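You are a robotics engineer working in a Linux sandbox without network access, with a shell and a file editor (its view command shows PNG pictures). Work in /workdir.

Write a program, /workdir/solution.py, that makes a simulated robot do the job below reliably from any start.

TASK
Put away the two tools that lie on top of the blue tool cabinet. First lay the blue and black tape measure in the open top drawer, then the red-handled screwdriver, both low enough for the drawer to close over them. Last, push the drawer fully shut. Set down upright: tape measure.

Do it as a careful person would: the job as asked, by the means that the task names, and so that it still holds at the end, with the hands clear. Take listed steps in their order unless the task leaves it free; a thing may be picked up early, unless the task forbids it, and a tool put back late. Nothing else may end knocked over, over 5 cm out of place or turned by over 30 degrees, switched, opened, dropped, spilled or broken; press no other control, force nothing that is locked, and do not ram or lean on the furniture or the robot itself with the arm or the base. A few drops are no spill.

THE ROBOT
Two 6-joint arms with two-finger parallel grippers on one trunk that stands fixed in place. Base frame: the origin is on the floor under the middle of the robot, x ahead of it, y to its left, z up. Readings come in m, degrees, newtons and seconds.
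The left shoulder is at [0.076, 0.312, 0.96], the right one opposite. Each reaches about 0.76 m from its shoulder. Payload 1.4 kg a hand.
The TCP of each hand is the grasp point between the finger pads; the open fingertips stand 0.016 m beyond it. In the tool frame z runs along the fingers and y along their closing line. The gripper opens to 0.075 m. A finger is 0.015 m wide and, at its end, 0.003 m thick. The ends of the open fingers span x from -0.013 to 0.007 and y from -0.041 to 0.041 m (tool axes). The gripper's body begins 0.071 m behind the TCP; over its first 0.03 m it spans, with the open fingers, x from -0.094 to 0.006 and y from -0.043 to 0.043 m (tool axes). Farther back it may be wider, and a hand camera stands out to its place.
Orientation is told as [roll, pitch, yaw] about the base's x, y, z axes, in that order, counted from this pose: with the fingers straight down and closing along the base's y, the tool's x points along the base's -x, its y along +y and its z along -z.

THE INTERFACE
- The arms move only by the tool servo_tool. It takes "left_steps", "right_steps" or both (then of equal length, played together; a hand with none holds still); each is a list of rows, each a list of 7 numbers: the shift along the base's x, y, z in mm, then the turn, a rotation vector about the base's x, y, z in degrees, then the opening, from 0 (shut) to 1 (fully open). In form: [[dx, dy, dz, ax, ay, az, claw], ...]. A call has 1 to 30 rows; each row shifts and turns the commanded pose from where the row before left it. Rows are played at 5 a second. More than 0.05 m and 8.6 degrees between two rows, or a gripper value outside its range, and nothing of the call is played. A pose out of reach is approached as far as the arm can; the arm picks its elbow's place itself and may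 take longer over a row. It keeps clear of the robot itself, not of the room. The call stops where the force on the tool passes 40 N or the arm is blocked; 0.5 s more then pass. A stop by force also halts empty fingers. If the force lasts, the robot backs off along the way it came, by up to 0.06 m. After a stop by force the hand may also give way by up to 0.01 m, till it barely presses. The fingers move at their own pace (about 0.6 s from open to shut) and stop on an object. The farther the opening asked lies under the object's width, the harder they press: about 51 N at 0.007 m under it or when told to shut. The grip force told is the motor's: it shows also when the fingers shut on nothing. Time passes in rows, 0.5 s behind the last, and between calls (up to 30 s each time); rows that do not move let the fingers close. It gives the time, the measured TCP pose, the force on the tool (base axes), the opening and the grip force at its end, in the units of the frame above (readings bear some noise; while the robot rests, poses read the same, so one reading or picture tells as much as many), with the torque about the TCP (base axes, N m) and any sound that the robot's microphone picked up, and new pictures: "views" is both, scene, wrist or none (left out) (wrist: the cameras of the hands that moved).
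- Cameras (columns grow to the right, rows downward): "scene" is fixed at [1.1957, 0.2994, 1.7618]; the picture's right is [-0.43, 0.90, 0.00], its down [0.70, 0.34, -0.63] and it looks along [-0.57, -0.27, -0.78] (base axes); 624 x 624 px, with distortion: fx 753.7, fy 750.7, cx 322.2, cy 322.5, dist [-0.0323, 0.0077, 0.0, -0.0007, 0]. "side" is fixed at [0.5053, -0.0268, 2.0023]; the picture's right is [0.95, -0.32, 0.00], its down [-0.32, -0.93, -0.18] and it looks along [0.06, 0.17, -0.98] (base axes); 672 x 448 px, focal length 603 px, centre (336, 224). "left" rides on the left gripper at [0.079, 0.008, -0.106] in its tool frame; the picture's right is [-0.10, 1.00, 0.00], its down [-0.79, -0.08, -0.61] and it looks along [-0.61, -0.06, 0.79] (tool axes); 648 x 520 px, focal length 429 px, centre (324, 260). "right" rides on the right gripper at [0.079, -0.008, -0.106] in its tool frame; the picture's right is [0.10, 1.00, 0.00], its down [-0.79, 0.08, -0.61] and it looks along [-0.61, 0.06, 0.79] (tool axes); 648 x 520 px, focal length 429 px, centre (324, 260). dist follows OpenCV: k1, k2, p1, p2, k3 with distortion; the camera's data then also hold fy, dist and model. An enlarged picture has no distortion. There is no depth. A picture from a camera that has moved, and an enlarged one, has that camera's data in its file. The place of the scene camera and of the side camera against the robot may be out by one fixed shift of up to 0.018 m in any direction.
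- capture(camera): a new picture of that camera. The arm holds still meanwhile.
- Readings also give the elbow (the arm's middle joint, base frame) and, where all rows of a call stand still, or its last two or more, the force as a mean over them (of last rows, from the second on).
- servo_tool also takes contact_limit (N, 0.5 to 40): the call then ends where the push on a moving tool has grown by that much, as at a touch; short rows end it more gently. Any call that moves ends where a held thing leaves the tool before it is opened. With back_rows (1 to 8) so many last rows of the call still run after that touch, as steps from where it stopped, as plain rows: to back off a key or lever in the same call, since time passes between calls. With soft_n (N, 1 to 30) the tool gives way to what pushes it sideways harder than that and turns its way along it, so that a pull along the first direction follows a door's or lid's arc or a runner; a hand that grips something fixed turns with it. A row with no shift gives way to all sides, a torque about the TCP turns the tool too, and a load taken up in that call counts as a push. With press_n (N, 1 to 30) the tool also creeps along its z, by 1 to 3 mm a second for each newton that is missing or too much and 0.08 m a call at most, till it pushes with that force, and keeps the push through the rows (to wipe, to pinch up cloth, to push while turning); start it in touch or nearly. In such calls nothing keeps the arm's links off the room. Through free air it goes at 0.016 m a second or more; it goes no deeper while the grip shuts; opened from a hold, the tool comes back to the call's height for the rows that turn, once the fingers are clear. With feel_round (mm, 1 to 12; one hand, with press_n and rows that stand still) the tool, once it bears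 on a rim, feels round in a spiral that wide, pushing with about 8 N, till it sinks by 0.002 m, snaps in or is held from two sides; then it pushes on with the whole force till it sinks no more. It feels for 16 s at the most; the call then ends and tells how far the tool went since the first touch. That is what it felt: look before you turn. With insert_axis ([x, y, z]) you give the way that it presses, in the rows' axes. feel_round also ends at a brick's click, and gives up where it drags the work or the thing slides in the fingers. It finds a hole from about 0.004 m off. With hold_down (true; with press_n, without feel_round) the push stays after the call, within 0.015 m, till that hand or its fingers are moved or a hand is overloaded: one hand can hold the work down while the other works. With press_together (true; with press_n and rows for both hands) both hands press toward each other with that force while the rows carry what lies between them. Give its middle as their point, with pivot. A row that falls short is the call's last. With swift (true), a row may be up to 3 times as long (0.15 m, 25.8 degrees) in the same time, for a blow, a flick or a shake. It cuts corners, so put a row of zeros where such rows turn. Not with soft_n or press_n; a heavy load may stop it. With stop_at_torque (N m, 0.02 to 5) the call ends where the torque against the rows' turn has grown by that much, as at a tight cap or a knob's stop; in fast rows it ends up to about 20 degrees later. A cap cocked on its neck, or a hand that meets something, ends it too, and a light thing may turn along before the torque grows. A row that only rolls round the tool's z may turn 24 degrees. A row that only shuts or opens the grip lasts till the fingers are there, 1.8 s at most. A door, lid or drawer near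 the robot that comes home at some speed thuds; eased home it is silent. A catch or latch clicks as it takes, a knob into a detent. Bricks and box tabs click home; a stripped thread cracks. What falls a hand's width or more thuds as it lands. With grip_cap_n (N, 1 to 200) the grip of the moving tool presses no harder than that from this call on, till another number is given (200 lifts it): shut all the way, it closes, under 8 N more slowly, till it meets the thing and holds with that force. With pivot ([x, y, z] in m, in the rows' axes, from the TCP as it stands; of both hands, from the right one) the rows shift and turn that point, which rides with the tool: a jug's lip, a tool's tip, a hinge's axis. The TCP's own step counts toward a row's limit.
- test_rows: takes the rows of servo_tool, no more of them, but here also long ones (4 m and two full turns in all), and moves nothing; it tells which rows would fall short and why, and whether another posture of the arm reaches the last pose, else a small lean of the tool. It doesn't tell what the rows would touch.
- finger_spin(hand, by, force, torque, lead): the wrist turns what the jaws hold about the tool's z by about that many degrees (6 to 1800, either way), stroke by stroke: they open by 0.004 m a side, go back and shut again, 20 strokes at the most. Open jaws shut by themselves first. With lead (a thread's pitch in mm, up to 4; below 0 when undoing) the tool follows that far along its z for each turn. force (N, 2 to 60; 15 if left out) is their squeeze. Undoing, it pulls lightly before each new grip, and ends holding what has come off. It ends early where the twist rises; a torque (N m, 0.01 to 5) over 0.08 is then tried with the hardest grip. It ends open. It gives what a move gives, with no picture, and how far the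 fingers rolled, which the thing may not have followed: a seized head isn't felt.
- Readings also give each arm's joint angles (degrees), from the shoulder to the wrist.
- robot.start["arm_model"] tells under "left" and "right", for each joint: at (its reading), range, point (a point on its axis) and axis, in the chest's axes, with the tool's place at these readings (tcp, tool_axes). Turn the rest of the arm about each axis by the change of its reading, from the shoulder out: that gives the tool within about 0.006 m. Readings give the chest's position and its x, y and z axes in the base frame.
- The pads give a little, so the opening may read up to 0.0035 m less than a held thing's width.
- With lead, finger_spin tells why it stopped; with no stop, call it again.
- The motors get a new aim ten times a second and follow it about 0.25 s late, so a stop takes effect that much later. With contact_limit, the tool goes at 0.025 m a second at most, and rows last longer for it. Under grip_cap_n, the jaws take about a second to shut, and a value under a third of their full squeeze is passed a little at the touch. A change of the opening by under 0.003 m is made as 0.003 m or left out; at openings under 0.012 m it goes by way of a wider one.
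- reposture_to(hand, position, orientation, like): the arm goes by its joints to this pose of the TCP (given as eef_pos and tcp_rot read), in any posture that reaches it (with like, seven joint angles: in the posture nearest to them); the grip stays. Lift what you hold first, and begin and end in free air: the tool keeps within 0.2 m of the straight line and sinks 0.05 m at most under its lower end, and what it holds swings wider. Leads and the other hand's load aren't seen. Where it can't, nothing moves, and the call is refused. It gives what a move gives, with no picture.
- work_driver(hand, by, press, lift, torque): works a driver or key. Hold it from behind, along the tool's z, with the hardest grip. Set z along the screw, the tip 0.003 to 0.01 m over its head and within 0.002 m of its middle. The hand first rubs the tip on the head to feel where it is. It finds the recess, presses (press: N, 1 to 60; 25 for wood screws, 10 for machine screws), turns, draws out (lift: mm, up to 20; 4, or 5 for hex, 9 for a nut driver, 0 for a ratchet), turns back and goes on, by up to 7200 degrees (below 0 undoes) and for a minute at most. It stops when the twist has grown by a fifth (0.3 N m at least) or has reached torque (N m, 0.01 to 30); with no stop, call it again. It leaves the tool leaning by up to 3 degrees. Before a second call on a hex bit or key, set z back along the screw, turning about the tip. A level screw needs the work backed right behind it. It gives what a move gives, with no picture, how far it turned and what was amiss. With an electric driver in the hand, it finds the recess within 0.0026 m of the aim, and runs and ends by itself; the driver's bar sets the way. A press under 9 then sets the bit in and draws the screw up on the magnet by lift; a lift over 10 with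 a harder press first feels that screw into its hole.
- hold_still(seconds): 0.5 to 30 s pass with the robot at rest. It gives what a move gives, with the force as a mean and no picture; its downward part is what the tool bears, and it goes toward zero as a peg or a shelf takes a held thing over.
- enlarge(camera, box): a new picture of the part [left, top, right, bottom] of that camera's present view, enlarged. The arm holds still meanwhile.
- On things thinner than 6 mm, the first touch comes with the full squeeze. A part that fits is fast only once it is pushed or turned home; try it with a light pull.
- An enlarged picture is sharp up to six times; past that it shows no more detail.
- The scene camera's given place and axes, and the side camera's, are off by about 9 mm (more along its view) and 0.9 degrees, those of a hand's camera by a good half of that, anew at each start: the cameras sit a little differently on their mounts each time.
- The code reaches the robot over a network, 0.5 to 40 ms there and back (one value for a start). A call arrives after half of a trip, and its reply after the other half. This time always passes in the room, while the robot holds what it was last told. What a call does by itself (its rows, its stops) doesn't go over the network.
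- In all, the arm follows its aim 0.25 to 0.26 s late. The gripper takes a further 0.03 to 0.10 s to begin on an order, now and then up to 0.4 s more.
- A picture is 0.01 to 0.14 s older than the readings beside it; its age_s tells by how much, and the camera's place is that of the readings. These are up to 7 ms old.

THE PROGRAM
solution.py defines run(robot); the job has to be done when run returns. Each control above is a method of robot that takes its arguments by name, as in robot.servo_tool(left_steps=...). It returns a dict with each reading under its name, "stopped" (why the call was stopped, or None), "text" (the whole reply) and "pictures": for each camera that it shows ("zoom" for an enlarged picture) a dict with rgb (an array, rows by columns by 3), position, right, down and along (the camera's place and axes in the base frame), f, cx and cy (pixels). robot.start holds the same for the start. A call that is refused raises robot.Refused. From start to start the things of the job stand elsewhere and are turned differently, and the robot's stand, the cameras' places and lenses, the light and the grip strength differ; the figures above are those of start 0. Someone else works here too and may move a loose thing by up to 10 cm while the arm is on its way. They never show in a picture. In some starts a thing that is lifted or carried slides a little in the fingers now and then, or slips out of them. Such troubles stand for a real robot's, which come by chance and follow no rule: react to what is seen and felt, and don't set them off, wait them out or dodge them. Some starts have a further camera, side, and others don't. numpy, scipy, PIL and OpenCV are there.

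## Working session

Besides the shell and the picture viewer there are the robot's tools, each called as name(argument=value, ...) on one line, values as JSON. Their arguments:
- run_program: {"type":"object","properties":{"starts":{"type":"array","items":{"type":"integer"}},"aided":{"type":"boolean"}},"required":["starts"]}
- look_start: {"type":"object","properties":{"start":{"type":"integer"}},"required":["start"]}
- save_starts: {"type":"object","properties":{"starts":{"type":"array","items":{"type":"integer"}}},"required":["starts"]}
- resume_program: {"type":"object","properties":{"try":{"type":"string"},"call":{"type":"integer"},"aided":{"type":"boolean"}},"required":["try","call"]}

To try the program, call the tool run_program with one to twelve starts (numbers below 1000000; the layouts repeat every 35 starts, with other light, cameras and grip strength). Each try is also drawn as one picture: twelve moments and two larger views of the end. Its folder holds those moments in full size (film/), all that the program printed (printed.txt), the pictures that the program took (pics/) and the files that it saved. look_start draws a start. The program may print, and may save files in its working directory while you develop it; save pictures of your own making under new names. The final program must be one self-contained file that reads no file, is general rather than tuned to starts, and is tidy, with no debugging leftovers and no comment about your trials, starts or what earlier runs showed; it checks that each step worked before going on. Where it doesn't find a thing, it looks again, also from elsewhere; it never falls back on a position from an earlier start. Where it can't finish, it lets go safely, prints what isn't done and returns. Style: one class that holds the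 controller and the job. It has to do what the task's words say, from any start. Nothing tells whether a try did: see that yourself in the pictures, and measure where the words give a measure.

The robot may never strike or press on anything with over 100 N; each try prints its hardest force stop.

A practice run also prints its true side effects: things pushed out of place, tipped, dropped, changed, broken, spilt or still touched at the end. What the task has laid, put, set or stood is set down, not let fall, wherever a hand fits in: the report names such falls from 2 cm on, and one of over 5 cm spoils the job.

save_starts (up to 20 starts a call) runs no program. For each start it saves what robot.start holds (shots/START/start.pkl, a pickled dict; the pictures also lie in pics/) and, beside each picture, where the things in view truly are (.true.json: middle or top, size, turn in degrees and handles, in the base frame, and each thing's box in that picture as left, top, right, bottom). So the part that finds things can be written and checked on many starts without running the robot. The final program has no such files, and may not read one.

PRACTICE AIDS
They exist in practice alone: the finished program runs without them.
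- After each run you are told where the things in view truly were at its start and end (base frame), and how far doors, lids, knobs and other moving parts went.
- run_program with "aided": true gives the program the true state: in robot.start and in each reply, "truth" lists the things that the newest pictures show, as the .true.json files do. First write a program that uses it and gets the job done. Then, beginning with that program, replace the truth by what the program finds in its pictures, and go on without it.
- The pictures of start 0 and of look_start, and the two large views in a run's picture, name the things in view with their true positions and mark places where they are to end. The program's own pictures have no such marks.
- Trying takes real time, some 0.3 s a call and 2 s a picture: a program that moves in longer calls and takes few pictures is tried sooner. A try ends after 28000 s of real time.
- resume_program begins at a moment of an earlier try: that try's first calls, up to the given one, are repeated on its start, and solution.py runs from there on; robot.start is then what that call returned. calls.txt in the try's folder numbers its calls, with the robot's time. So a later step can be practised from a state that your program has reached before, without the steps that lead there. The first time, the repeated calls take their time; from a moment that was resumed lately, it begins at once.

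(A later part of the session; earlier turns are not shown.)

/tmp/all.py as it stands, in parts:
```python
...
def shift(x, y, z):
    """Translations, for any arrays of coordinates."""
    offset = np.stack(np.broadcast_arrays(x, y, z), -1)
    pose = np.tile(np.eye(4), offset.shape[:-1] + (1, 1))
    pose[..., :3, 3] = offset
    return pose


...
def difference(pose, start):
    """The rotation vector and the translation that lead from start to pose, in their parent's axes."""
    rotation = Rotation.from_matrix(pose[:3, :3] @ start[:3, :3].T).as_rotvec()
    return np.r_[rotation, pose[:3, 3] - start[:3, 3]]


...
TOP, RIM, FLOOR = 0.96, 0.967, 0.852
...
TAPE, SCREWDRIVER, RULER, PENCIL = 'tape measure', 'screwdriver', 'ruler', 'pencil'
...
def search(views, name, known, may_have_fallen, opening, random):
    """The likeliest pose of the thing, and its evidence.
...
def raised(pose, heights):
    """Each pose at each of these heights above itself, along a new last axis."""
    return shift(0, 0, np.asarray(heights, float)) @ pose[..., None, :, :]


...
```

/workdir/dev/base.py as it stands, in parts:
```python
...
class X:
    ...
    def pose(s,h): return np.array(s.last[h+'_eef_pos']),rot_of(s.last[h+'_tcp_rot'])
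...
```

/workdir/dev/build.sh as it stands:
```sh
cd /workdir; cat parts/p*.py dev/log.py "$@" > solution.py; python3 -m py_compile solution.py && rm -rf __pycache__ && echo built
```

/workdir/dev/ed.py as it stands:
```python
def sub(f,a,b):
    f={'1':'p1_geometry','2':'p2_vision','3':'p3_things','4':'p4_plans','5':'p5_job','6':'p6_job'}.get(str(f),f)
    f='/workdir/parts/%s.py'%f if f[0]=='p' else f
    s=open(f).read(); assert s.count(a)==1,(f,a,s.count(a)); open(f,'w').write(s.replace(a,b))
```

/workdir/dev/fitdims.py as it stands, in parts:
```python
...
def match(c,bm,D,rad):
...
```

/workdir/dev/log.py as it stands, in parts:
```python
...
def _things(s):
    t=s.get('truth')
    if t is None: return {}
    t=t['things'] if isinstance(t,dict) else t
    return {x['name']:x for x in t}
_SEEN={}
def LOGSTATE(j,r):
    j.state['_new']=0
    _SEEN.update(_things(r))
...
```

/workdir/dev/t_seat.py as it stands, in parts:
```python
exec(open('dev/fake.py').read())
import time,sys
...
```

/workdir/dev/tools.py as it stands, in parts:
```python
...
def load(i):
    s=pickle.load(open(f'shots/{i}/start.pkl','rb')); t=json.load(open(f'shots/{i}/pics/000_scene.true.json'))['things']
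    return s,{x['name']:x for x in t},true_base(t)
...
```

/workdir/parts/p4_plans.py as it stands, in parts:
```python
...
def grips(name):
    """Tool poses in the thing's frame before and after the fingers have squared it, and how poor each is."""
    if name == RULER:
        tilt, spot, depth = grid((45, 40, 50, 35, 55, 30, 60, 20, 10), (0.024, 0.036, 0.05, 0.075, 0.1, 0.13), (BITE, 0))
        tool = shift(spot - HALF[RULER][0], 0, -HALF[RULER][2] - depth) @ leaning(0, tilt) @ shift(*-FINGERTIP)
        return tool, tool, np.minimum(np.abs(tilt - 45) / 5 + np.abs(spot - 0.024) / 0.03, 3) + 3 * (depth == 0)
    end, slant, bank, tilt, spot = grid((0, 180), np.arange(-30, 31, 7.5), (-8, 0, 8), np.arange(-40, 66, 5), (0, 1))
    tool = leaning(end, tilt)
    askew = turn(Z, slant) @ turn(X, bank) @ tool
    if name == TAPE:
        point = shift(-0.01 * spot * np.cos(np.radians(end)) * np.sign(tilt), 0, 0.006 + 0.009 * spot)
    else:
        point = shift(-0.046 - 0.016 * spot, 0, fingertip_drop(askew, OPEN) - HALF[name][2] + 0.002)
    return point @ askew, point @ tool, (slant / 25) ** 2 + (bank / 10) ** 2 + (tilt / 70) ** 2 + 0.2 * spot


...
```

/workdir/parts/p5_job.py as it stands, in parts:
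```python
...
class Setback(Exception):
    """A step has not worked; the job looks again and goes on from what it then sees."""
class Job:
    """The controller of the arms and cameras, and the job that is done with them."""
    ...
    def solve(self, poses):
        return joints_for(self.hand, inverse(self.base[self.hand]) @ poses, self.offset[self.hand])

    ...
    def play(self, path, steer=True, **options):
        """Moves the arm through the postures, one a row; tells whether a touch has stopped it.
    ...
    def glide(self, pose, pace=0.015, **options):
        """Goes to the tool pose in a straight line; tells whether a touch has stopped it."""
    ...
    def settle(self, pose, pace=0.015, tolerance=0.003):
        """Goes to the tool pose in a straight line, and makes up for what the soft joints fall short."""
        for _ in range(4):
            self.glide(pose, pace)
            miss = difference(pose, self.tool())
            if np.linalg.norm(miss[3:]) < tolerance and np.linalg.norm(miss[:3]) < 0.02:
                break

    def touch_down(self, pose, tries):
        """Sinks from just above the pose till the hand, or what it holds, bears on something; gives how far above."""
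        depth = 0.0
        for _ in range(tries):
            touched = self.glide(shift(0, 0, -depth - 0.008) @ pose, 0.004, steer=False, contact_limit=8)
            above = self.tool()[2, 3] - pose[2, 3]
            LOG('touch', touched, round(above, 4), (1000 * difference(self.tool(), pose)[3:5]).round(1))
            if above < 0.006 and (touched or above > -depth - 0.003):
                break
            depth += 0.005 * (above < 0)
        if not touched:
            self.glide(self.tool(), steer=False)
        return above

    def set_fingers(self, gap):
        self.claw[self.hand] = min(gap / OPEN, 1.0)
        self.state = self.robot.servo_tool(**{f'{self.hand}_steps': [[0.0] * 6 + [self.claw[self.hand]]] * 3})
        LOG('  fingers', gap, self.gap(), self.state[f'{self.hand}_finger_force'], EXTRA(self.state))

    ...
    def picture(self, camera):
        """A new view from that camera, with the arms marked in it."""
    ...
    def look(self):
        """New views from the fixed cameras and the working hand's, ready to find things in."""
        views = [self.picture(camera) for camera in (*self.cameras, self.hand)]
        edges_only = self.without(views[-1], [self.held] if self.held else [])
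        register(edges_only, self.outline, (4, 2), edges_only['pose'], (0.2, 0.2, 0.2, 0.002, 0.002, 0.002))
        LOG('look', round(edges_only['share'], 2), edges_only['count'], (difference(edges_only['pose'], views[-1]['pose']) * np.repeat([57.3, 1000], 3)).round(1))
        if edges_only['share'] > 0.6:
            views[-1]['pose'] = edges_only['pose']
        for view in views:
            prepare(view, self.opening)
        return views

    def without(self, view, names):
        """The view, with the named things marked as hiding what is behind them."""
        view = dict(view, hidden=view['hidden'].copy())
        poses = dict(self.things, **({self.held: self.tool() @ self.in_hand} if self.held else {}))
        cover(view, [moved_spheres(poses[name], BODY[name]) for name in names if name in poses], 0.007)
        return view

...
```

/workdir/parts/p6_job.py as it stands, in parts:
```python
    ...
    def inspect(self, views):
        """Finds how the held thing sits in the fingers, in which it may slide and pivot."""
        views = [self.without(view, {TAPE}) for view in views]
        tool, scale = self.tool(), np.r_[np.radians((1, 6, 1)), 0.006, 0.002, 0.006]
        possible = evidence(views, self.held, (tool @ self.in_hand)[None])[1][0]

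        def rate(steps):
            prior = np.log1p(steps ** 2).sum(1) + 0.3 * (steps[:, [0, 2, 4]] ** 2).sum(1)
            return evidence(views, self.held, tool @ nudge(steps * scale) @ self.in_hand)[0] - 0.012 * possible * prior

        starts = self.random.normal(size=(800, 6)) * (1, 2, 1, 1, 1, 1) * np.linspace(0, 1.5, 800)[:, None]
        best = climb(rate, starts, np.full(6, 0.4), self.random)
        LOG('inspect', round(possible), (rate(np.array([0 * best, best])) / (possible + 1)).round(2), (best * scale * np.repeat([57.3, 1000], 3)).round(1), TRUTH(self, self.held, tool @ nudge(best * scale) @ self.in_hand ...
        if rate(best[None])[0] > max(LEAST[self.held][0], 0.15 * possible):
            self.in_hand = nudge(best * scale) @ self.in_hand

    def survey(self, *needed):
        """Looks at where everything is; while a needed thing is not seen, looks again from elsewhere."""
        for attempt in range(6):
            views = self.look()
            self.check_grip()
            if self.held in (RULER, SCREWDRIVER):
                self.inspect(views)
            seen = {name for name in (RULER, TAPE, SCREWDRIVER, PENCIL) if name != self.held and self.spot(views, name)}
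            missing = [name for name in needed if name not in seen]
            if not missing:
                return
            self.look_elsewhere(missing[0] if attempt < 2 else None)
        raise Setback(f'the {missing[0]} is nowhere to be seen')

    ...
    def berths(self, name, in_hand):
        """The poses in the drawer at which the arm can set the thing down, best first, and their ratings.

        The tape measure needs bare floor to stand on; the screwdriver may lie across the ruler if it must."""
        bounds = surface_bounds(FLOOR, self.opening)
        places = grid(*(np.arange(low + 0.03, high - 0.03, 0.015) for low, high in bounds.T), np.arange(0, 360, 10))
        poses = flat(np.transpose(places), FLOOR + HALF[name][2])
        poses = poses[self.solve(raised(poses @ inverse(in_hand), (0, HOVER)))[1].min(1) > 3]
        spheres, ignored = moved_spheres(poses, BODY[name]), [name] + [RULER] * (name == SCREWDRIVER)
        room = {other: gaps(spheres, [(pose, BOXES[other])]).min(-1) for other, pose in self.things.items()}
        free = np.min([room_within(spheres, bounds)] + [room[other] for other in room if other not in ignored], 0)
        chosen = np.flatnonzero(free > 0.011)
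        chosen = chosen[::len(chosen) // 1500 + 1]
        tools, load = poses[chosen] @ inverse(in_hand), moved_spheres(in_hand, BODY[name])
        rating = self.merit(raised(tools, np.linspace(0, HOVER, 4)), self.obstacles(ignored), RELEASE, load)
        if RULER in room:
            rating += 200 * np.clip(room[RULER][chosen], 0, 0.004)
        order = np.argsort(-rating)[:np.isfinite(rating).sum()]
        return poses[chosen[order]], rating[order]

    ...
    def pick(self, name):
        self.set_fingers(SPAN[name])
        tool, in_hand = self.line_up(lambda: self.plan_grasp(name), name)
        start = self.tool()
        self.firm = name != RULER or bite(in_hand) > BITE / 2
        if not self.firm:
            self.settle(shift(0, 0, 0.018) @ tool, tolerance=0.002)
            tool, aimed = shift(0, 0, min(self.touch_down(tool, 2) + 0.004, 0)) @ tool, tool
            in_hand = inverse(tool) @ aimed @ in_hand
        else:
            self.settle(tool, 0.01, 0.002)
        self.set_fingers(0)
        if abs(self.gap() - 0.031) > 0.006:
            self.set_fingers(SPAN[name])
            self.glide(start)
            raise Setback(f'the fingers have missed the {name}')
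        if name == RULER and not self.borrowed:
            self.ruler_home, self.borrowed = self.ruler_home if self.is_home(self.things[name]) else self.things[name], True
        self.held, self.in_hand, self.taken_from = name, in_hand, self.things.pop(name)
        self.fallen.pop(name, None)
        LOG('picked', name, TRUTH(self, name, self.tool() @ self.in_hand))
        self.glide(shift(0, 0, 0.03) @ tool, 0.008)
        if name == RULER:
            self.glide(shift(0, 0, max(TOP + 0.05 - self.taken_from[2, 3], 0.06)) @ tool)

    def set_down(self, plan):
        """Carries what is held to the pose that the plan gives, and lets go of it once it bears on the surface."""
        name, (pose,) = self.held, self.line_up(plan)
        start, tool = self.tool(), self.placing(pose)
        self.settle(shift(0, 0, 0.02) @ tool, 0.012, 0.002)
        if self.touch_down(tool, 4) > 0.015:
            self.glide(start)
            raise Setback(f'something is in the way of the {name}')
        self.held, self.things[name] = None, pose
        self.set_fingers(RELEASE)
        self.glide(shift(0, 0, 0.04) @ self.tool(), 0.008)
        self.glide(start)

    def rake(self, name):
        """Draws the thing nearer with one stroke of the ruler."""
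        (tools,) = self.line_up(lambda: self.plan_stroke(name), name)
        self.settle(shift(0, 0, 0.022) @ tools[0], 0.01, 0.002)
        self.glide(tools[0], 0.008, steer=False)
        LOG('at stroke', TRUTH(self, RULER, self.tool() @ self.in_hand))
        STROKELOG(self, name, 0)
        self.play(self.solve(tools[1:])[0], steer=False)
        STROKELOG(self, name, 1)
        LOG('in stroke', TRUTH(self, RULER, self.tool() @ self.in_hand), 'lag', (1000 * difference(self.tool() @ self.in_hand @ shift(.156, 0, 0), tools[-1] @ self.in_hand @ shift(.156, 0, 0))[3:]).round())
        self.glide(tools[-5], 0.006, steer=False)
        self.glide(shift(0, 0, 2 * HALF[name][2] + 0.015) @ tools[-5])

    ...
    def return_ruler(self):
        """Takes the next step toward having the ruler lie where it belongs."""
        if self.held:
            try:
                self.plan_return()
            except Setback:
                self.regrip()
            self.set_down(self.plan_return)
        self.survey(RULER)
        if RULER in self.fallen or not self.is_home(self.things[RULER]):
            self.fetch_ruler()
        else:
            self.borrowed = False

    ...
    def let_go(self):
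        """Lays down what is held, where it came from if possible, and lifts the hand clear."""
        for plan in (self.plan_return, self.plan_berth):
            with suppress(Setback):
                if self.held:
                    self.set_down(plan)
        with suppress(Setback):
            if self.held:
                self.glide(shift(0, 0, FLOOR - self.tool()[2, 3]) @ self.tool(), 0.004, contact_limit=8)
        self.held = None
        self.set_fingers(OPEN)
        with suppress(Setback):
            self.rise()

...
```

```bash
cd /workdir && cat > dev/show.py <<'E'
import sys,glob,re
import numpy as np
# show.py run [level] [from] [to]: compact log
d=sorted(glob.glob('runs/*'))[-1] if sys.argv[1]=='-' else sorted(glob.glob(f'runs/*{sys.argv[1]}'))[-1]
lv=int(sys.argv[2]) if len(sys.argv)>2 else 0; last={}
t0,t1=(float(sys.argv[3]),float(sys.argv[4])) if len(sys.argv)>4 else (0,1e9); now=0
print(d); prev=''
for l in open(d+'/log.txt'):
    l=re.sub(r'stops so far: \d+, the hardest at \d+ N ?','',l); l=re.sub(r'\s+',' ',l.rstrip()).replace('[ ','[').replace(' ]',']').replace('np.float64','').replace('tape measure','tape').replace('screwdriver','sd')
    l=l.replace('; the commanded pose is now the measured one','').replace('-0. ','0 ').replace('. ',' ').replace('.]',']').replace(' foot ',' f').replace('err mm','e')
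    m=re.search(r' (\d+)s\b',l)
    if m and l.startswith((' play',' fingers')): now=int(m.group(1))
    if l.startswith(' play'):
        if lv<2 and not re.search(r'\d+s \S',l): continue
        if lv<2 and 'changed by as much' in l: continue
    if lv<2 and l.startswith((' fingers','calib','look')) and not re.search(r'\d+s \S',l): continue
    if l.startswith('spot'):
        m=re.match(r'spot (\D+) (True|False) \S+ \S+ (\[.*?\]|False)',l); key=m.group(1); ok=m.group(2)
        v=np.array([float(x) for x in m.group(3)[1:-1].split()]) if m.group(3)!='False' else np.zeros(6)
        e=re.search(r'e \[(.*?)\] yaw (\S+)',l); bad=bool(e and ok=='True' and (max(abs(float(x)) for x in e.group(1).split())>7 or abs(float(e.group(2)))>12))
        same=key in last and last[key][0]==ok and (ok=='False' or (np.abs(last[key][1]-v)*(100,100,.07,200,.3,.1)).max()<1) and last[key][2]==bad
        if lv<2 and (same or key=='pencil'): continue
        last[key]=ok,v,bad
        if lv<1 and not bad: l=re.sub(r' TRUE.*\|',' ',l)
    if lv<1 and l.startswith(('in stroke','at stroke','adjust')): continue
    if lv<1 and l.startswith('inspect'):
        v=np.array([float(x) for x in re.findall(r'\[(.*?)\]',l)[1].split()])
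        if np.abs(v).max()<7: continue
    if l==prev: continue
    prev=l
    if t0<=now<=t1: print(('' if l.startswith(' ') else '%d '%now)+l[:260 if lv else 170])
E
python3 dev/show.py 018_start12 2 255 300 | grep -v "^[0-9]* spot\|look" | cut -c1-200 | head -24; ls runs/018_start12/film
```

```text
runs/018_start12
 play 1 tcp [-0.0571 -0.1945 0.9198] err [2.9 -1 8.3] F [4.8, -1.8, 3.4] gap 0.0317 255s
 play 10 {'contact_limit': 8} tcp [-0.0567 -0.1948 0.9201] err [3.3 -1.3 36.6] F [-2.8, 1.4, -0.9] gap 0.0317 256s stopped in row 2 (left hand): the force on the tool changed by as much as was asked; 
256 touch True 0.0286 [3.3 -1.3]
 play 10 {'contact_limit': 8} tcp [-0.0559 -0.1936 0.9203] err [4.1 0 36.8] F [-0.4, 0.9, -1.1] gap 0.0317 257s stopped in row 1 (left hand): the force on the tool changed by as much as was asked; the
257 touch True 0.0288 [4.1 -0]
 play 10 {'contact_limit': 8} tcp [-0.0561 -0.1947 0.9196] err [3.9 -1.1 36.1] F [4.0, -1.4, 0.4] gap 0.0317 258s stopped in row 1 (left hand): the force on the tool changed by as much as was asked; t
258 touch True 0.0281 [3.9 -1.1]
 play 10 {'contact_limit': 8} tcp [-0.0567 -0.1957 0.9202] err [3.3 -2.2 36.7] F [-5.0, 2.2, -1.4] gap 0.0317 259s stopped in row 2 (left hand): the force on the tool changed by as much as was asked; 
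259 touch True 0.0287 [3.3 -2.2]
 play 8 tcp [-0.0673 -0.1943 1.009] err [-7.1 -1.2 -20] F [-10.2, 4.0, -7.5] gap 0.0317 261s
261 SETBACK something is in the way of the tape
 play 3 tcp [-0.0627 -0.1932 1.0129] err [-2.7 0.4 -13.6] F [13.3, -7.6, 1.2] gap 0.0317 262s
 play 1 tcp [-0.0597 -0.1948 1.0165] err [0.3 -1.2 -10] F [2.1, -1.6, -3.0] gap 0.0317 263s
 play 1 tcp [-0.0606 -0.1927 1.0242] err [-0.6 0.8 -2.3] F [2.4, -2.0, -3.1] gap 0.0317 264s
 play 1 tcp [-0.0601 -0.1954 1.0247] err [-0.1 -1.8 -1.8] F [1.5, -0.6, -3.9] gap 0.0317 266s
 play 10 tcp [-0.0653 -0.1933 0.9242] err [-5.3 0.2 12.7] F [-4.3, 1.0, -0.7] gap 0.0317 269s
 play 2 tcp [-0.0594 -0.1963 0.9199] err [0.6 -2.7 8.4] F [-9.2, 5.6, -0.9] gap 0.0317 270s
 play 1 tcp [-0.0564 -0.1914 0.9197] err [3.6 2.2 8.2] F [-7.1, 2.6, -1.4] gap 0.0317 270s
 play 1 tcp [-0.0561 -0.1943 0.919] err [3.9 -0.7 7.5] F [-0.3, 0.1, 2.2] gap 0.0317 271s
 play 9 {'contact_limit': 8} tcp [-0.0441 -0.1903 0.9227] err [15.9 3.2 39.2] F [-0.7, 0.3, 0.3] gap 0.0317 273s stopped in row 9 (left hand): the force on the tool changed by as much as was asked; th
273 touch True 0.0312 [15.9 3.2]
 play 11 {'contact_limit': 8} tcp [-0.0437 -0.1917 0.9226] err [16.3 1.9 39.1] F [0.9, 0.1, 0.2] gap 0.0317 275s stopped in row 6 (left hand): the force on the tool changed by as much as was asked; th
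275 touch True 0.0311 [16.3 1.9]
00_0s.png
01_36s.png
02_57s.png
03_84s.png
04_108s.png
05_135s.png
06_180s.png
07_212s.png
08_261s.png
09_302s.png
10_322s.png
11_369s.png
```

```bash
cd /workdir && python3 - <<'E'
import cv2,glob,numpy as np
a=[cv2.imread(f'runs/018_start12/film/{n}') for n in ('08_261s.png','09_302s.png')]
print([x.shape for x in a]); cv2.imwrite('view/a.png',np.hstack(a))
E
grep -n "servo" runs/018_start12/calls.txt | tail -3 | cut -c1-300; ls runs/018_start12/pics | tail -8
```

```text
[(400, 640, 3), (400, 640, 3)]
288:288 366.2 s servo_tool
289:289 367.8 s servo_tool
290:290 368.7 s servo_tool
286_left.json
286_left.png
303_scene.json
303_scene.png
304_side.json
304_side.png
305_left.json
305_left.png
```

View /workdir/view/a.png

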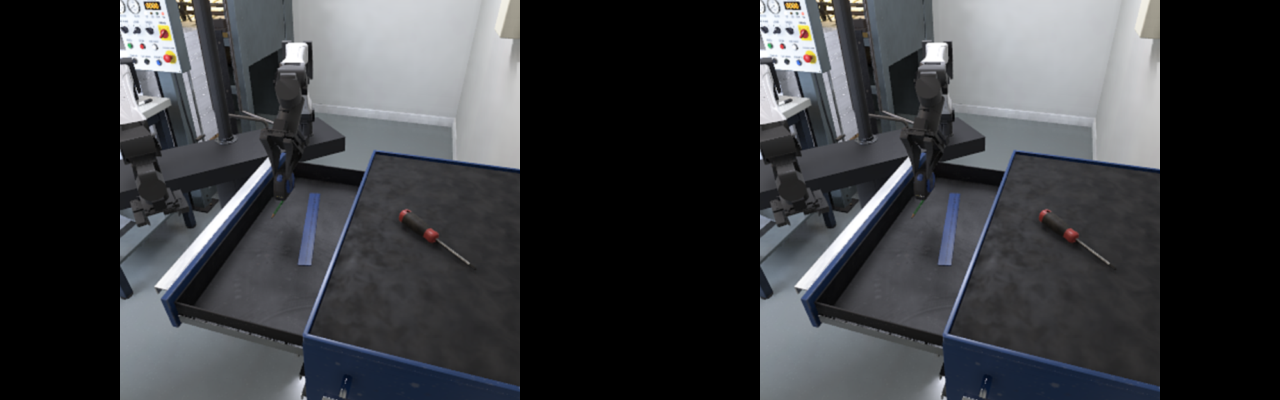

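```bash
cd /workdir && python3 dev/show.py 018_start12 2 222 252 | grep -v "^[0-9]* spot\|look" | cut -c1-150 | head -30; ls runs/018_start12/pics | tail -30 | tr '\n' ' '; cat runs/018_start12/pics/286_left.json | tr -d ' \n' | cut -c1-500
```

```text
runs/018_start12
 play 4 tcp [-0.2581 0.1168 1.0097] err [-3.3 -4.1 -19.8] F [0.6, -0.3, -1.7] gap 0.0317 222s
 play 28 tcp [-0.0654 -0.1918 1.0153] err [-5.4 1.7 -11.2] F [6.6, -0.9, 1.2] gap 0.0317 228s
 play 1 tcp [-0.0615 -0.1909 1.0221] err [-1.5 2.7 -4.4] F [-4.3, 1.5, -5.5] gap 0.0317 229s
 play 1 tcp [-0.0593 -0.1925 1.0289] err [0.7 1.1 2.4] F [8.9, -3.7, 1.0] gap 0.0317 232s
 play 10 tcp [-0.0632 -0.1951 0.9189] err [-3.2 -1.5 7.4] F [2.1, -0.1, -0.4] gap 0.0317 235s
 play 1 tcp [-0.0599 -0.1941 0.9203] err [0.1 -0.5 8.8] F [2.3, 0.8, 0.2] gap 0.0317 236s
 play 1 tcp [-0.0559 -0.1924 0.9201] err [4.1 1.2 8.6] F [-4.7, 2.4, 0.6] gap 0.0317 237s
 play 1 tcp [-0.0553 -0.1933 0.9198] err [4.7 0.2 8.3] F [-0.2, 0.8, 0.3] gap 0.0317 237s
 play 10 {'contact_limit': 8} tcp [-0.0535 -0.1929 0.9194] err [6.5 0.7 35.9] F [-1.3, 1.7, 0.9] gap 0.0317 238s stopped in row 3 (left hand): the for
238 touch True 0.0279 [6.5 0.7]
 play 10 {'contact_limit': 8} tcp [-0.0537 -0.193 0.92] err [6.3 0.6 36.5] F [0.8, 0.5, -0.2] gap 0.0317 239s stopped in row 1 (left hand): the force 
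239 touch True 0.0285 [6.3 0.6]
 play 10 {'contact_limit': 8} tcp [-0.0539 -0.193 0.9196] err [6.1 0.5 36.1] F [1.5, -0.1, -0.3] gap 0.0317 240s stopped in row 1 (left hand): the for
240 touch True 0.0281 [6.1 0.5]
 play 10 {'contact_limit': 8} tcp [-0.0535 -0.1929 0.9203] err [6.5 0.7 36.8] F [-3.3, 2.2, -0.5] gap 0.0317 241s stopped in row 1 (left hand): the fo
241 touch True 0.0288 [6.5 0.7]
 play 8 tcp [-0.0657 -0.1932 1.0123] err [-6.4 -0.8 -16.6] F [-7.4, 3.7, -6.1] gap 0.0317 243s
243 SETBACK something is in the way of the tape
 play 3 tcp [-0.0614 -0.193 1.0116] err [-1.4 0.5 -14.9] F [-0.9, -0.1, -4.6] gap 0.0317 245s
 play 2 tcp [-0.061 -0.1938 1.019] err [-1 -0.2 -7.5] F [12.1, -5.5, 3.1] gap 0.0317 246s
 play 1 tcp [-0.0593 -0.1941 1.0236] err [0.7 -0.6 -2.9] F [3.4, -1.9, -2.1] gap 0.0317 246s
 play 1 tcp [-0.0602 -0.1931 1.029] err [-0.2 0.5 2.5] F [-1.6, 1.0, -6.1] gap 0.0317 250s
 play 10 tcp [-0.0641 -0.1965 0.9208] err [-4.1 -2.9 9.3] F [1.0, -0.1, 0.7] gap 0.0317 252s
233_scene.json 233_scene.png 234_side.json 234_side.png 235_left.json 235_left.png 250_scene.json 250_scene.png 251_side.json 251_side.png 252_left.json 252_left.png 267_scene.json 267_scene.png 268_side.json 268_side.png 269_left.json 269_left.png 284_scene.json 284_scene.png 285_side.json 285_side.png 286_left.json 286_left.png 303_scene.json 303_scene.png 304_side.json 304_side.png 305_left.json 305_left.png {"position":[0.4678,0.0988,1.0348],"right":[0.6629,0.7372,0.1308],"down":[-0.0236,-0.154,0.9878],"along":[0.7483,-0.6579,-0.0847],"f":428.9,"cx":324.0,"cy":260.0,"age_s":0.054}
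```

```bash
cd /workdir && python3 - <<'E'
import cv2,glob,numpy as np
a=[cv2.imread(f'runs/018_start12/pics/{n}.png') for n in ('286_left','303_scene','304_side')]
a=[cv2.resize(x,(int(x.shape[1]*450/x.shape[0]),450)) for x in a]
cv2.imwrite('view/b.png',(255*(np.hstack(a)/255.)**.7).astype(np.uint8))
E
```

```text
(no output)
```

View /workdir/view/b.png

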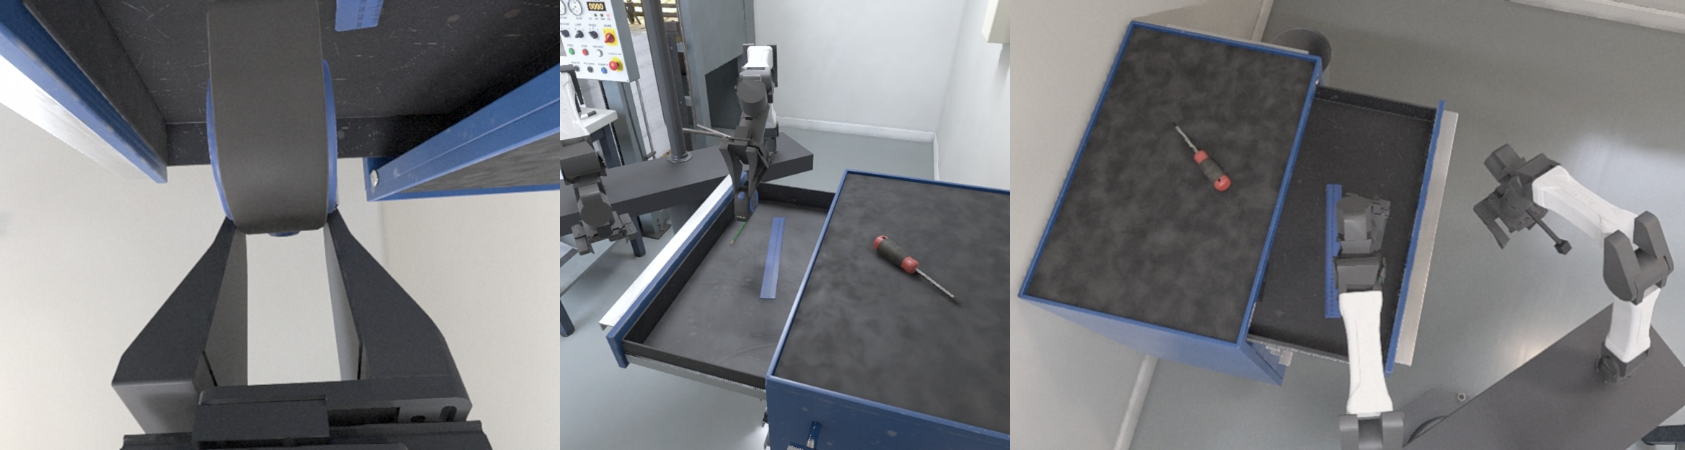

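```bash
cd /workdir && python3 - <<'E'
exec(open('dev/ed.py').read())
s=open('parts/p5_job.py').read()
a=s.index("    def touch_down("); b=s.index("    def set_fingers(")
s=s[:a]+'''    def touch_down(self, pose, depth):
        """Sinks to the pose and at most that far on, till the hand no longer follows; gives its height above the pose."""
        above = self.tool()[2, 3] - pose[2, 3]
        for height in np.arange(above - 0.006, -depth, -0.005):
            self.play(self.solve(raised(pose, [height]))[0], steer=False)
            above = self.tool()[2, 3] - pose[2, 3]
            LOG('  sink', round(height, 4), round(above - height, 4))
            if above - height > 0.008:
                break
        LOG('touch', round(above, 4), 'lag', round(above - height, 4), (1000 * difference(self.tool(), pose)[3:5]).round(1))
        return above

'''+s[b:]
open('parts/p5_job.py','w').write(s)
sub(6,"self.touch_down(tool, 2) + 0.004","self.touch_down(tool, 0.018) + 0.004")
sub(6,"""        self.settle(shift(0, 0, 0.02) @ tool, 0.012, 0.002)
        if self.touch_down(tool, 4) > 0.015:
            self.glide(start)
            raise Setback(f'something is in the way of the {name}')
""","""        self.settle(shift(0, 0, 0.035) @ tool, 0.012, 0.002)
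        if self.touch_down(tool, 0.03) > 0.03:
            self.glide(start)
            raise Setback(f'something is in the way of the {name}')
        self.glide(self.tool(), steer=False)
""")
sub(6,"self.glide(shift(0, 0, FLOOR - self.tool()[2, 3]) @ self.tool(), 0.004, contact_limit=8)","self.touch_down(self.tool(), self.tool()[2, 3] - FLOOR + 0.01)")
sub(6,"if self.held in (RULER, SCREWDRIVER):","if self.held:")
sub(6,"""        views = [self.without(view, {TAPE}) for view in views]
        tool, scale = self.tool(), np.r_[np.radians((1, 6, 1)), 0.006, 0.002, 0.006]
""","""        views = [self.without(view, {TAPE, RULER} - {self.held}) for view in views]
        tool, scale = self.tool(), np.r_[np.radians((1, 6, 1)), 0.009, 0.002, 0.009]
""")
sub(5,"        views = [self.picture(camera) for camera in (*self.cameras, self.hand)]\n","        LOGLOOK(self)\n        views = [self.picture(camera) for camera in (*self.cameras, self.hand)]\n")
sub(4,"np.arange(-40, 66, 5), (0, 1))","np.arange(-40, 66, 5), (0, 1, 2))")
sub(4,"point = shift(-0.01 * spot * np.cos(np.radians(end)) * np.sign(tilt), 0, 0.006 + 0.009 * spot)","point = shift(-0.01 * (spot == 2) * np.cos(np.radians(end)) * np.sign(tilt), 0, 0.009 * spot - 0.003)")
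sub(4,"shift(-0.046 - 0.016 * spot,","shift(np.choose(spot, (-0.046, -0.054, -0.062)),")
sub(4,"+ 0.2 * spot","+ 0.15 * spot")
s=open('dev/log.py').read()
s=s.replace("def LOGSTATE(j,r):\n","_CAP=[0]; _LOOKS=[]\ndef LOGLOOK(j):\n    import pickle,copy\n    d={k:v for k,v in j.__dict__.items() if k not in ('robot','state')}\n    d['state']={k:v for k,v in j.state.items() if k!='pictures'}\n    _LOOKS.append((_CAP[0],copy.deepcopy(d),_things(j.robot.start))); LOG('  looknr',len(_LOOKS)-1); pickle.dump(_LOOKS,open('looks.pkl','wb'))\ndef LOGSTATE(j,r):\n    _CAP[0]+=1\n")
open('dev/log.py','w').write(s)
open('dev/fake.py','a').write("def LOGLOOK(*a): pass\n")
sub('dev/show.py',"(' fingers','calib','look')","(' fingers','calib','look',' sink',' looknr')")
E
cat > dev/replay.py <<'E'
exec(open('dev/fake.py').read())
import os
def LOG(*a): print(*a)
class Rep:
    def __init__(s,d,k,state):
        s.files=sorted((f for f in glob.glob(d+'/pics/*.png') if not os.path.basename(f).startswith('000_')),key=lambda f:int(os.path.basename(f).split('_')[0])); s.k=k; s.start=state
    def capture(s,camera):
        f=s.files[s.k]; s.k+=1; assert f.endswith(camera+'.png'),(f,camera)
        p=json.load(open(f[:-4]+'.json')); p['rgb']=cv2.imread(f)[:,:,::-1].copy(); return {'pictures':{camera:p}}
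def looks(run):
    d=sorted(glob.glob(f'runs/*{run}'))[-1]; return d,pickle.load(open(d+'/looks.pkl','rb'))
def at(run,n):
    d,L=looks(run); k,state,T0=L[n]; j=Job.__new__(Job); j.__dict__.update(state); j.robot=Rep(d,k,state['state']); return j
E
bash dev/build.sh; cat runs/018_start12/pics/303_scene.json | tr -d ' \n'; ls runs/018_start12/pics | head -5
```

```text
built
{"position":[1.2656,-0.2737,1.4544],"right":[0.4785,0.8781,0.0],"down":[0.512,-0.279,-0.8125],"along":[-0.7134,0.3887,-0.583],"f":540.9,"cx":322.2,"cy":322.5,"fy":538.8,"dist":[-0.0323,0.0077,0.0,-0.0007,0],"model":"radial","age_s":0.041}000_left.json
000_left.png
000_right.json
000_right.png
000_scene.json
```

run_program(starts=[12,0,8,2,16,10], aided=true)

```text
start 12: the program ran to its end; ended at 810 s after 568 calls; force stops 0; side effects: none; picture: runs/019_start12/film.png
truly, at the start (base frame, m): tape measure middle [0.798, 0.334, 0.993], turned -39.0 degrees; top tool cabinet drawer inside top [0.672, 0.036, 0.852], turned -45.0 degrees; cross screwdriver middle [0.899, 0.205, 0.975], turned 7.0 degrees; top tool cabinet drawer middle [0.609, -0.027, 0.872], slid to 0.3 (shut 0.0, open 0.375); pencil middle [0.454, 0.032, 0.856], turned -45.0 degrees; hex key middle [0.623, 0.232, 0.855], turned -40.0 degrees; ruler middle [0.59, 0.058, 0.854], turned -29.0 degrees
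truly, at the end (base frame, m): tape measure middle [0.746, 0.429, 0.886], turned -36.0 degrees; cross screwdriver middle [0.72, 0.28, 0.867], turned -37.0 degrees; top tool cabinet drawer middle [0.821, 0.185, 0.872], slid to -0.0 (shut 0.0, open 0.375); pencil middle [0.667, 0.245, 0.856], turned -45.0 degrees; ruler middle [0.815, 0.271, 0.854], turned -32.0 degrees; second tool cabinet drawer middle [0.821, 0.185, 0.779], slid to 0.0 (shut 0.0, open 0.375); third tool cabinet drawer middle [0.821, 0.185, 0.685], slid to 0.0 (shut 0.0, open 0.375); hex key middle [0.836, 0.445, 0.855], turned -41.0 degrees
truly, parts that move: top tool cabinet drawer slides from 0 (shut) to 375 (open) mm: 300 at the start, -0 to 300 on the way, -0 at the end; second tool cabinet drawer slides from 0 (shut) to 375 (open) mm: 0 at the start, 0 to 0 on the way, 0 at the end; third tool cabinet drawer slides from 0 (shut) to 375 (open) mm: 0 at the start, 0 to 0 on the way, 0 at the end; fourth tool cabinet drawer slides from 0 (shut) to 375 (open) mm: 0 at the start, 0 to 0 on the way, 0 at the end
Both tools are in the drawer, and it is shut.

start 0: the program ran to its end; ended at 444 s after 357 calls; force stops 0; side effects: none; picture: runs/019_start0/film.png
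truly, at the start (base frame, m): tape measure middle [0.545, 0.239, 0.993], turned 145.0 degrees; top tool cabinet drawer inside top [0.65, 0.051, 0.852], turned 0.0 degrees; cross screwdriver middle [0.82, 0.252, 0.975], turned -18.0 degrees; top tool cabinet drawer middle [0.65, -0.039, 0.872], slid to 0.3 (shut 0.0, open 0.375); pencil middle [0.498, -0.107, 0.856], turned 0.0 degrees; ruler middle [0.576, 0.008, 0.854], turned 16.0 degrees; hex key middle [0.476, 0.155, 0.855], turned 5.0 degrees
truly, at the end (base frame, m): cross screwdriver middle [0.577, 0.353, 0.864], turned 17.0 degrees; top tool cabinet drawer middle [0.65, 0.261, 0.872], slid to -0.0 (shut 0.0, open 0.375); hex key middle [0.476, 0.456, 0.855], turned 4.0 degrees; ruler middle [0.582, 0.302, 0.854], turned 13.0 degrees; pencil middle [0.498, 0.195, 0.856], turned 0.0 degrees; second tool cabinet drawer middle [0.65, 0.261, 0.779], slid to 0.0 (shut 0.0, open 0.375)
truly, parts that move: top tool cabinet drawer slides from 0 (shut) to 375 (open) mm: 300 at the start, -0 to 300.2 on the way, -0 at the end; second tool cabinet drawer slides from 0 (shut) to 375 (open) mm: 0 at the start, 0 to 0 on the way, 0 at the end
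Trying again, as the arm has not got through: stopped in row 6 (left hand): the arm was blocked; the commanded pose is now the measured one.
Trying again, as the arm has not got through: stopped in row 5 (left hand): the arm was blocked; the commanded pose is now the measured one.
Trying again, as the arm has not got through: stopped in row 6 (left hand): the arm was blocked; the commanded pose is now the measured one.
Trying again, as the arm has not got through: stopped in row 6 (left hand): the arm was blocked; the commanded pose is now the measured one.
Trying again, as the ruler has slipped out of the fingers.
Both tools are in the drawer, and it is shut.

start 8: the program ran to its end; ended at 1278 s after 1014 calls; force stops 0; side effects: none; picture: runs/019_start8/film.png
truly, at the start (base frame, m): tape measure middle [0.8, 0.24, 0.993], turned -162.0 degrees; top tool cabinet drawer inside top [0.672, 0.036, 0.852], turned -45.0 degrees; cross screwdriver middle [0.97, 0.051, 0.975], turned 84.0 degrees; top tool cabinet drawer middle [0.609, -0.027, 0.872], slid to 0.3 (shut 0.0, open 0.375); pencil middle [0.454, 0.032, 0.856], turned -45.0 degrees; hex key middle [0.623, 0.232, 0.855], turned -40.0 degrees; ruler middle [0.59, 0.058, 0.854], turned -29.0 degrees
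truly, at the end (base frame, m): tape measure middle [0.547, -0.005, 0.886], turned 137.0 degrees; top tool cabinet drawer inside top [0.673, 0.036, 0.852], turned -45.0 degrees; cross screwdriver middle [0.642, 0.277, 0.968], turned 141.0 degrees; top tool cabinet drawer middle [0.609, -0.027, 0.872], slid to 0.2998 (shut 0.0, open 0.375); pencil middle [0.454, 0.032, 0.856], turned -45.0 degrees; ruler middle [0.595, 0.059, 0.854], turned -32.0 degrees; hex key middle [0.623, 0.232, 0.855], turned -40.0 degrees
truly, parts that move: top tool cabinet drawer slides from 0 (shut) to 375 (open) mm: 300 at the start, 299.8 to 300 on the way, 299.8 at the end; second tool cabinet drawer slides from 0 (shut) to 375 (open) mm: 0 at the start, 0 to 0 on the way, 0 at the end; third tool cabinet drawer slides from 0 (shut) to 375 (open) mm: 0 at the start, 0 to 0 on the way, 0 at the end; fourth tool cabinet drawer slides from 0 (shut) to 375 (open) mm: 0 at the start, 0 to 0 on the way, 0 at the end
Stopped, as it takes too many attempts. Not done: put the screwdriver away, shut the drawer, lay the ruler back.

start 2: the program ran to its end; ended at 436 s after 363 calls; force stops 0; side effects: none; picture: runs/019_start2/film.png
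truly, at the start (base frame, m): tape measure middle [0.694, -0.645, 0.993], turned -19.0 degrees; top tool cabinet drawer inside top [0.6, -0.351, 0.852], turned -180.0 degrees; cross screwdriver middle [0.445, -0.637, 0.975], turned 91.0 degrees; top tool cabinet drawer middle [0.6, -0.261, 0.872], slid to 0.3 (shut 0.0, open 0.375); ruler middle [0.674, -0.308, 0.854], turned -164.0 degrees; second tool cabinet drawer middle [0.6, -0.561, 0.779], slid to 0.0 (shut 0.0, open 0.375); pencil middle [0.752, -0.193, 0.856], turned -180.0 degrees; hex key middle [0.774, -0.455, 0.855], turned -175.0 degrees
truly, at the end (base frame, m): tape measure middle [0.383, -0.52, 0.886], turned -13.0 degrees; cross screwdriver middle [0.492, -0.599, 0.867], turned -129.0 degrees; top tool cabinet drawer middle [0.6, -0.561, 0.872], slid to -0.0 (shut 0.0, open 0.375); pencil middle [0.752, -0.495, 0.856], turned -180.0 degrees; second tool cabinet drawer middle [0.6, -0.561, 0.779], slid to 0.0 (shut 0.0, open 0.375); ruler middle [0.678, -0.613, 0.854], turned -165.0 degrees; third tool cabinet drawer middle [0.6, -0.561, 0.685], slid to 0.0 (shut 0.0, open 0.375)
truly, parts that move: top tool cabinet drawer slides from 0 (shut) to 375 (open) mm: 300 at the start, -0 to 300.1 on the way, -0 at the end; second tool cabinet drawer slides from 0 (shut) to 375 (open) mm: 0 at the start, 0 to 0 on the way, 0 at the end; third tool cabinet drawer slides from 0 (shut) to 375 (open) mm: 0 at the start, 0 to 0 on the way, 0 at the end
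Trying again, as the screwdriver cannot be grasped where it lies.
Both tools are in the drawer, and it is shut.

start 16: the program ran to its end; ended at 268 s after 225 calls; force stops 0; side effects: none; picture: runs/019_start16/film.png
truly, at the start (base frame, m): tape measure middle [0.346, 0.722, 0.993], turned -7.0 degrees; top tool cabinet drawer inside top [0.6, 0.351, 0.852], turned 0.0 degrees; cross screwdriver middle [0.658, 0.7, 0.975], turned -43.0 degrees; top tool cabinet drawer middle [0.6, 0.261, 0.872], slid to 0.3 (shut 0.0, open 0.375); pencil middle [0.448, 0.193, 0.856], turned 0.0 degrees; ruler middle [0.526, 0.308, 0.854], turned 16.0 degrees; hex key middle [0.426, 0.455, 0.855], turned 5.0 degrees; second tool cabinet drawer middle [0.6, 0.561, 0.779], slid to 0.0 (shut 0.0, open 0.375)
truly, at the end (base frame, m): tape measure middle [0.397, 0.667, 0.886], turned -11.0 degrees; cross screwdriver middle [0.693, 0.526, 0.867], turned -12.0 degrees; top tool cabinet drawer middle [0.6, 0.561, 0.872], slid to -0.0 (shut 0.0, open 0.375); ruler middle [0.53, 0.609, 0.854], turned 16.0 degrees; second tool cabinet drawer middle [0.6, 0.561, 0.779], slid to 0.0 (shut 0.0, open 0.375); third tool cabinet drawer middle [0.6, 0.561, 0.685], slid to 0.0 (shut 0.0, open 0.375)
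truly, parts that move: top tool cabinet drawer slides from 0 (shut) to 375 (open) mm: 300 at the start, -0 to 300.1 on the way, -0 at the end; second tool cabinet drawer slides from 0 (shut) to 375 (open) mm: 0 at the start, 0 to 0 on the way, 0 at the end; third tool cabinet drawer slides from 0 (shut) to 375 (open) mm: 0 at the start, 0 to 0 on the way, 0 at the end
Both tools are in the drawer, and it is shut.

start 10: the program ran to its end; ended at 709 s after 545 calls; force stops 0; side effects: none; picture: runs/019_start10/film.png
truly, at the start (base frame, m): tape measure middle [0.731, 0.216, 0.993], turned -83.0 degrees; top tool cabinet drawer inside top [0.672, 0.036, 0.852], turned -45.0 degrees; cross screwdriver middle [0.899, 0.292, 0.975], turned -95.0 degrees; top tool cabinet drawer middle [0.609, -0.027, 0.872], slid to 0.3 (shut 0.0, open 0.375); pencil middle [0.454, 0.032, 0.856], turned -45.0 degrees; hex key middle [0.623, 0.232, 0.855], turned -40.0 degrees; ruler middle [0.59, 0.058, 0.854], turned -29.0 degrees
truly, at the end (base frame, m): tape measure middle [0.735, 0.415, 0.886], turned 137.0 degrees; cross screwdriver middle [0.806, 0.193, 0.867], turned -46.0 degrees; top tool cabinet drawer middle [0.821, 0.185, 0.872], slid to -0.0 (shut 0.0, open 0.375); pencil middle [0.667, 0.245, 0.856], turned -45.0 degrees; ruler middle [0.807, 0.269, 0.854], turned -33.0 degrees; second tool cabinet drawer middle [0.821, 0.185, 0.779], slid to 0.0 (shut 0.0, open 0.375); third tool cabinet drawer middle [0.821, 0.185, 0.685], slid to 0.0 (shut 0.0, open 0.375); hex key middle [0.836, 0.445, 0.855], turned -40.0 degrees
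truly, parts that move: top tool cabinet drawer slides from 0 (shut) to 375 (open) mm: 300 at the start, -0 to 300 on the way, -0 at the end; second tool cabinet drawer slides from 0 (shut) to 375 (open) mm: 0 at the start, 0 to 0 on the way, 0 at the end; third tool cabinet drawer slides from 0 (shut) to 375 (open) mm: 0 at the start, 0 to 0 on the way, 0 at the end; fourth tool cabinet drawer slides from 0 (shut) to 375 (open) mm: 0 at the start, 0 to 0 on the way, 0 at the end
Trying again, as the tape measure has slipped out of the fingers.
Trying again, as the ruler has slipped out of the fingers.
Both tools are in the drawer, and it is shut.
```

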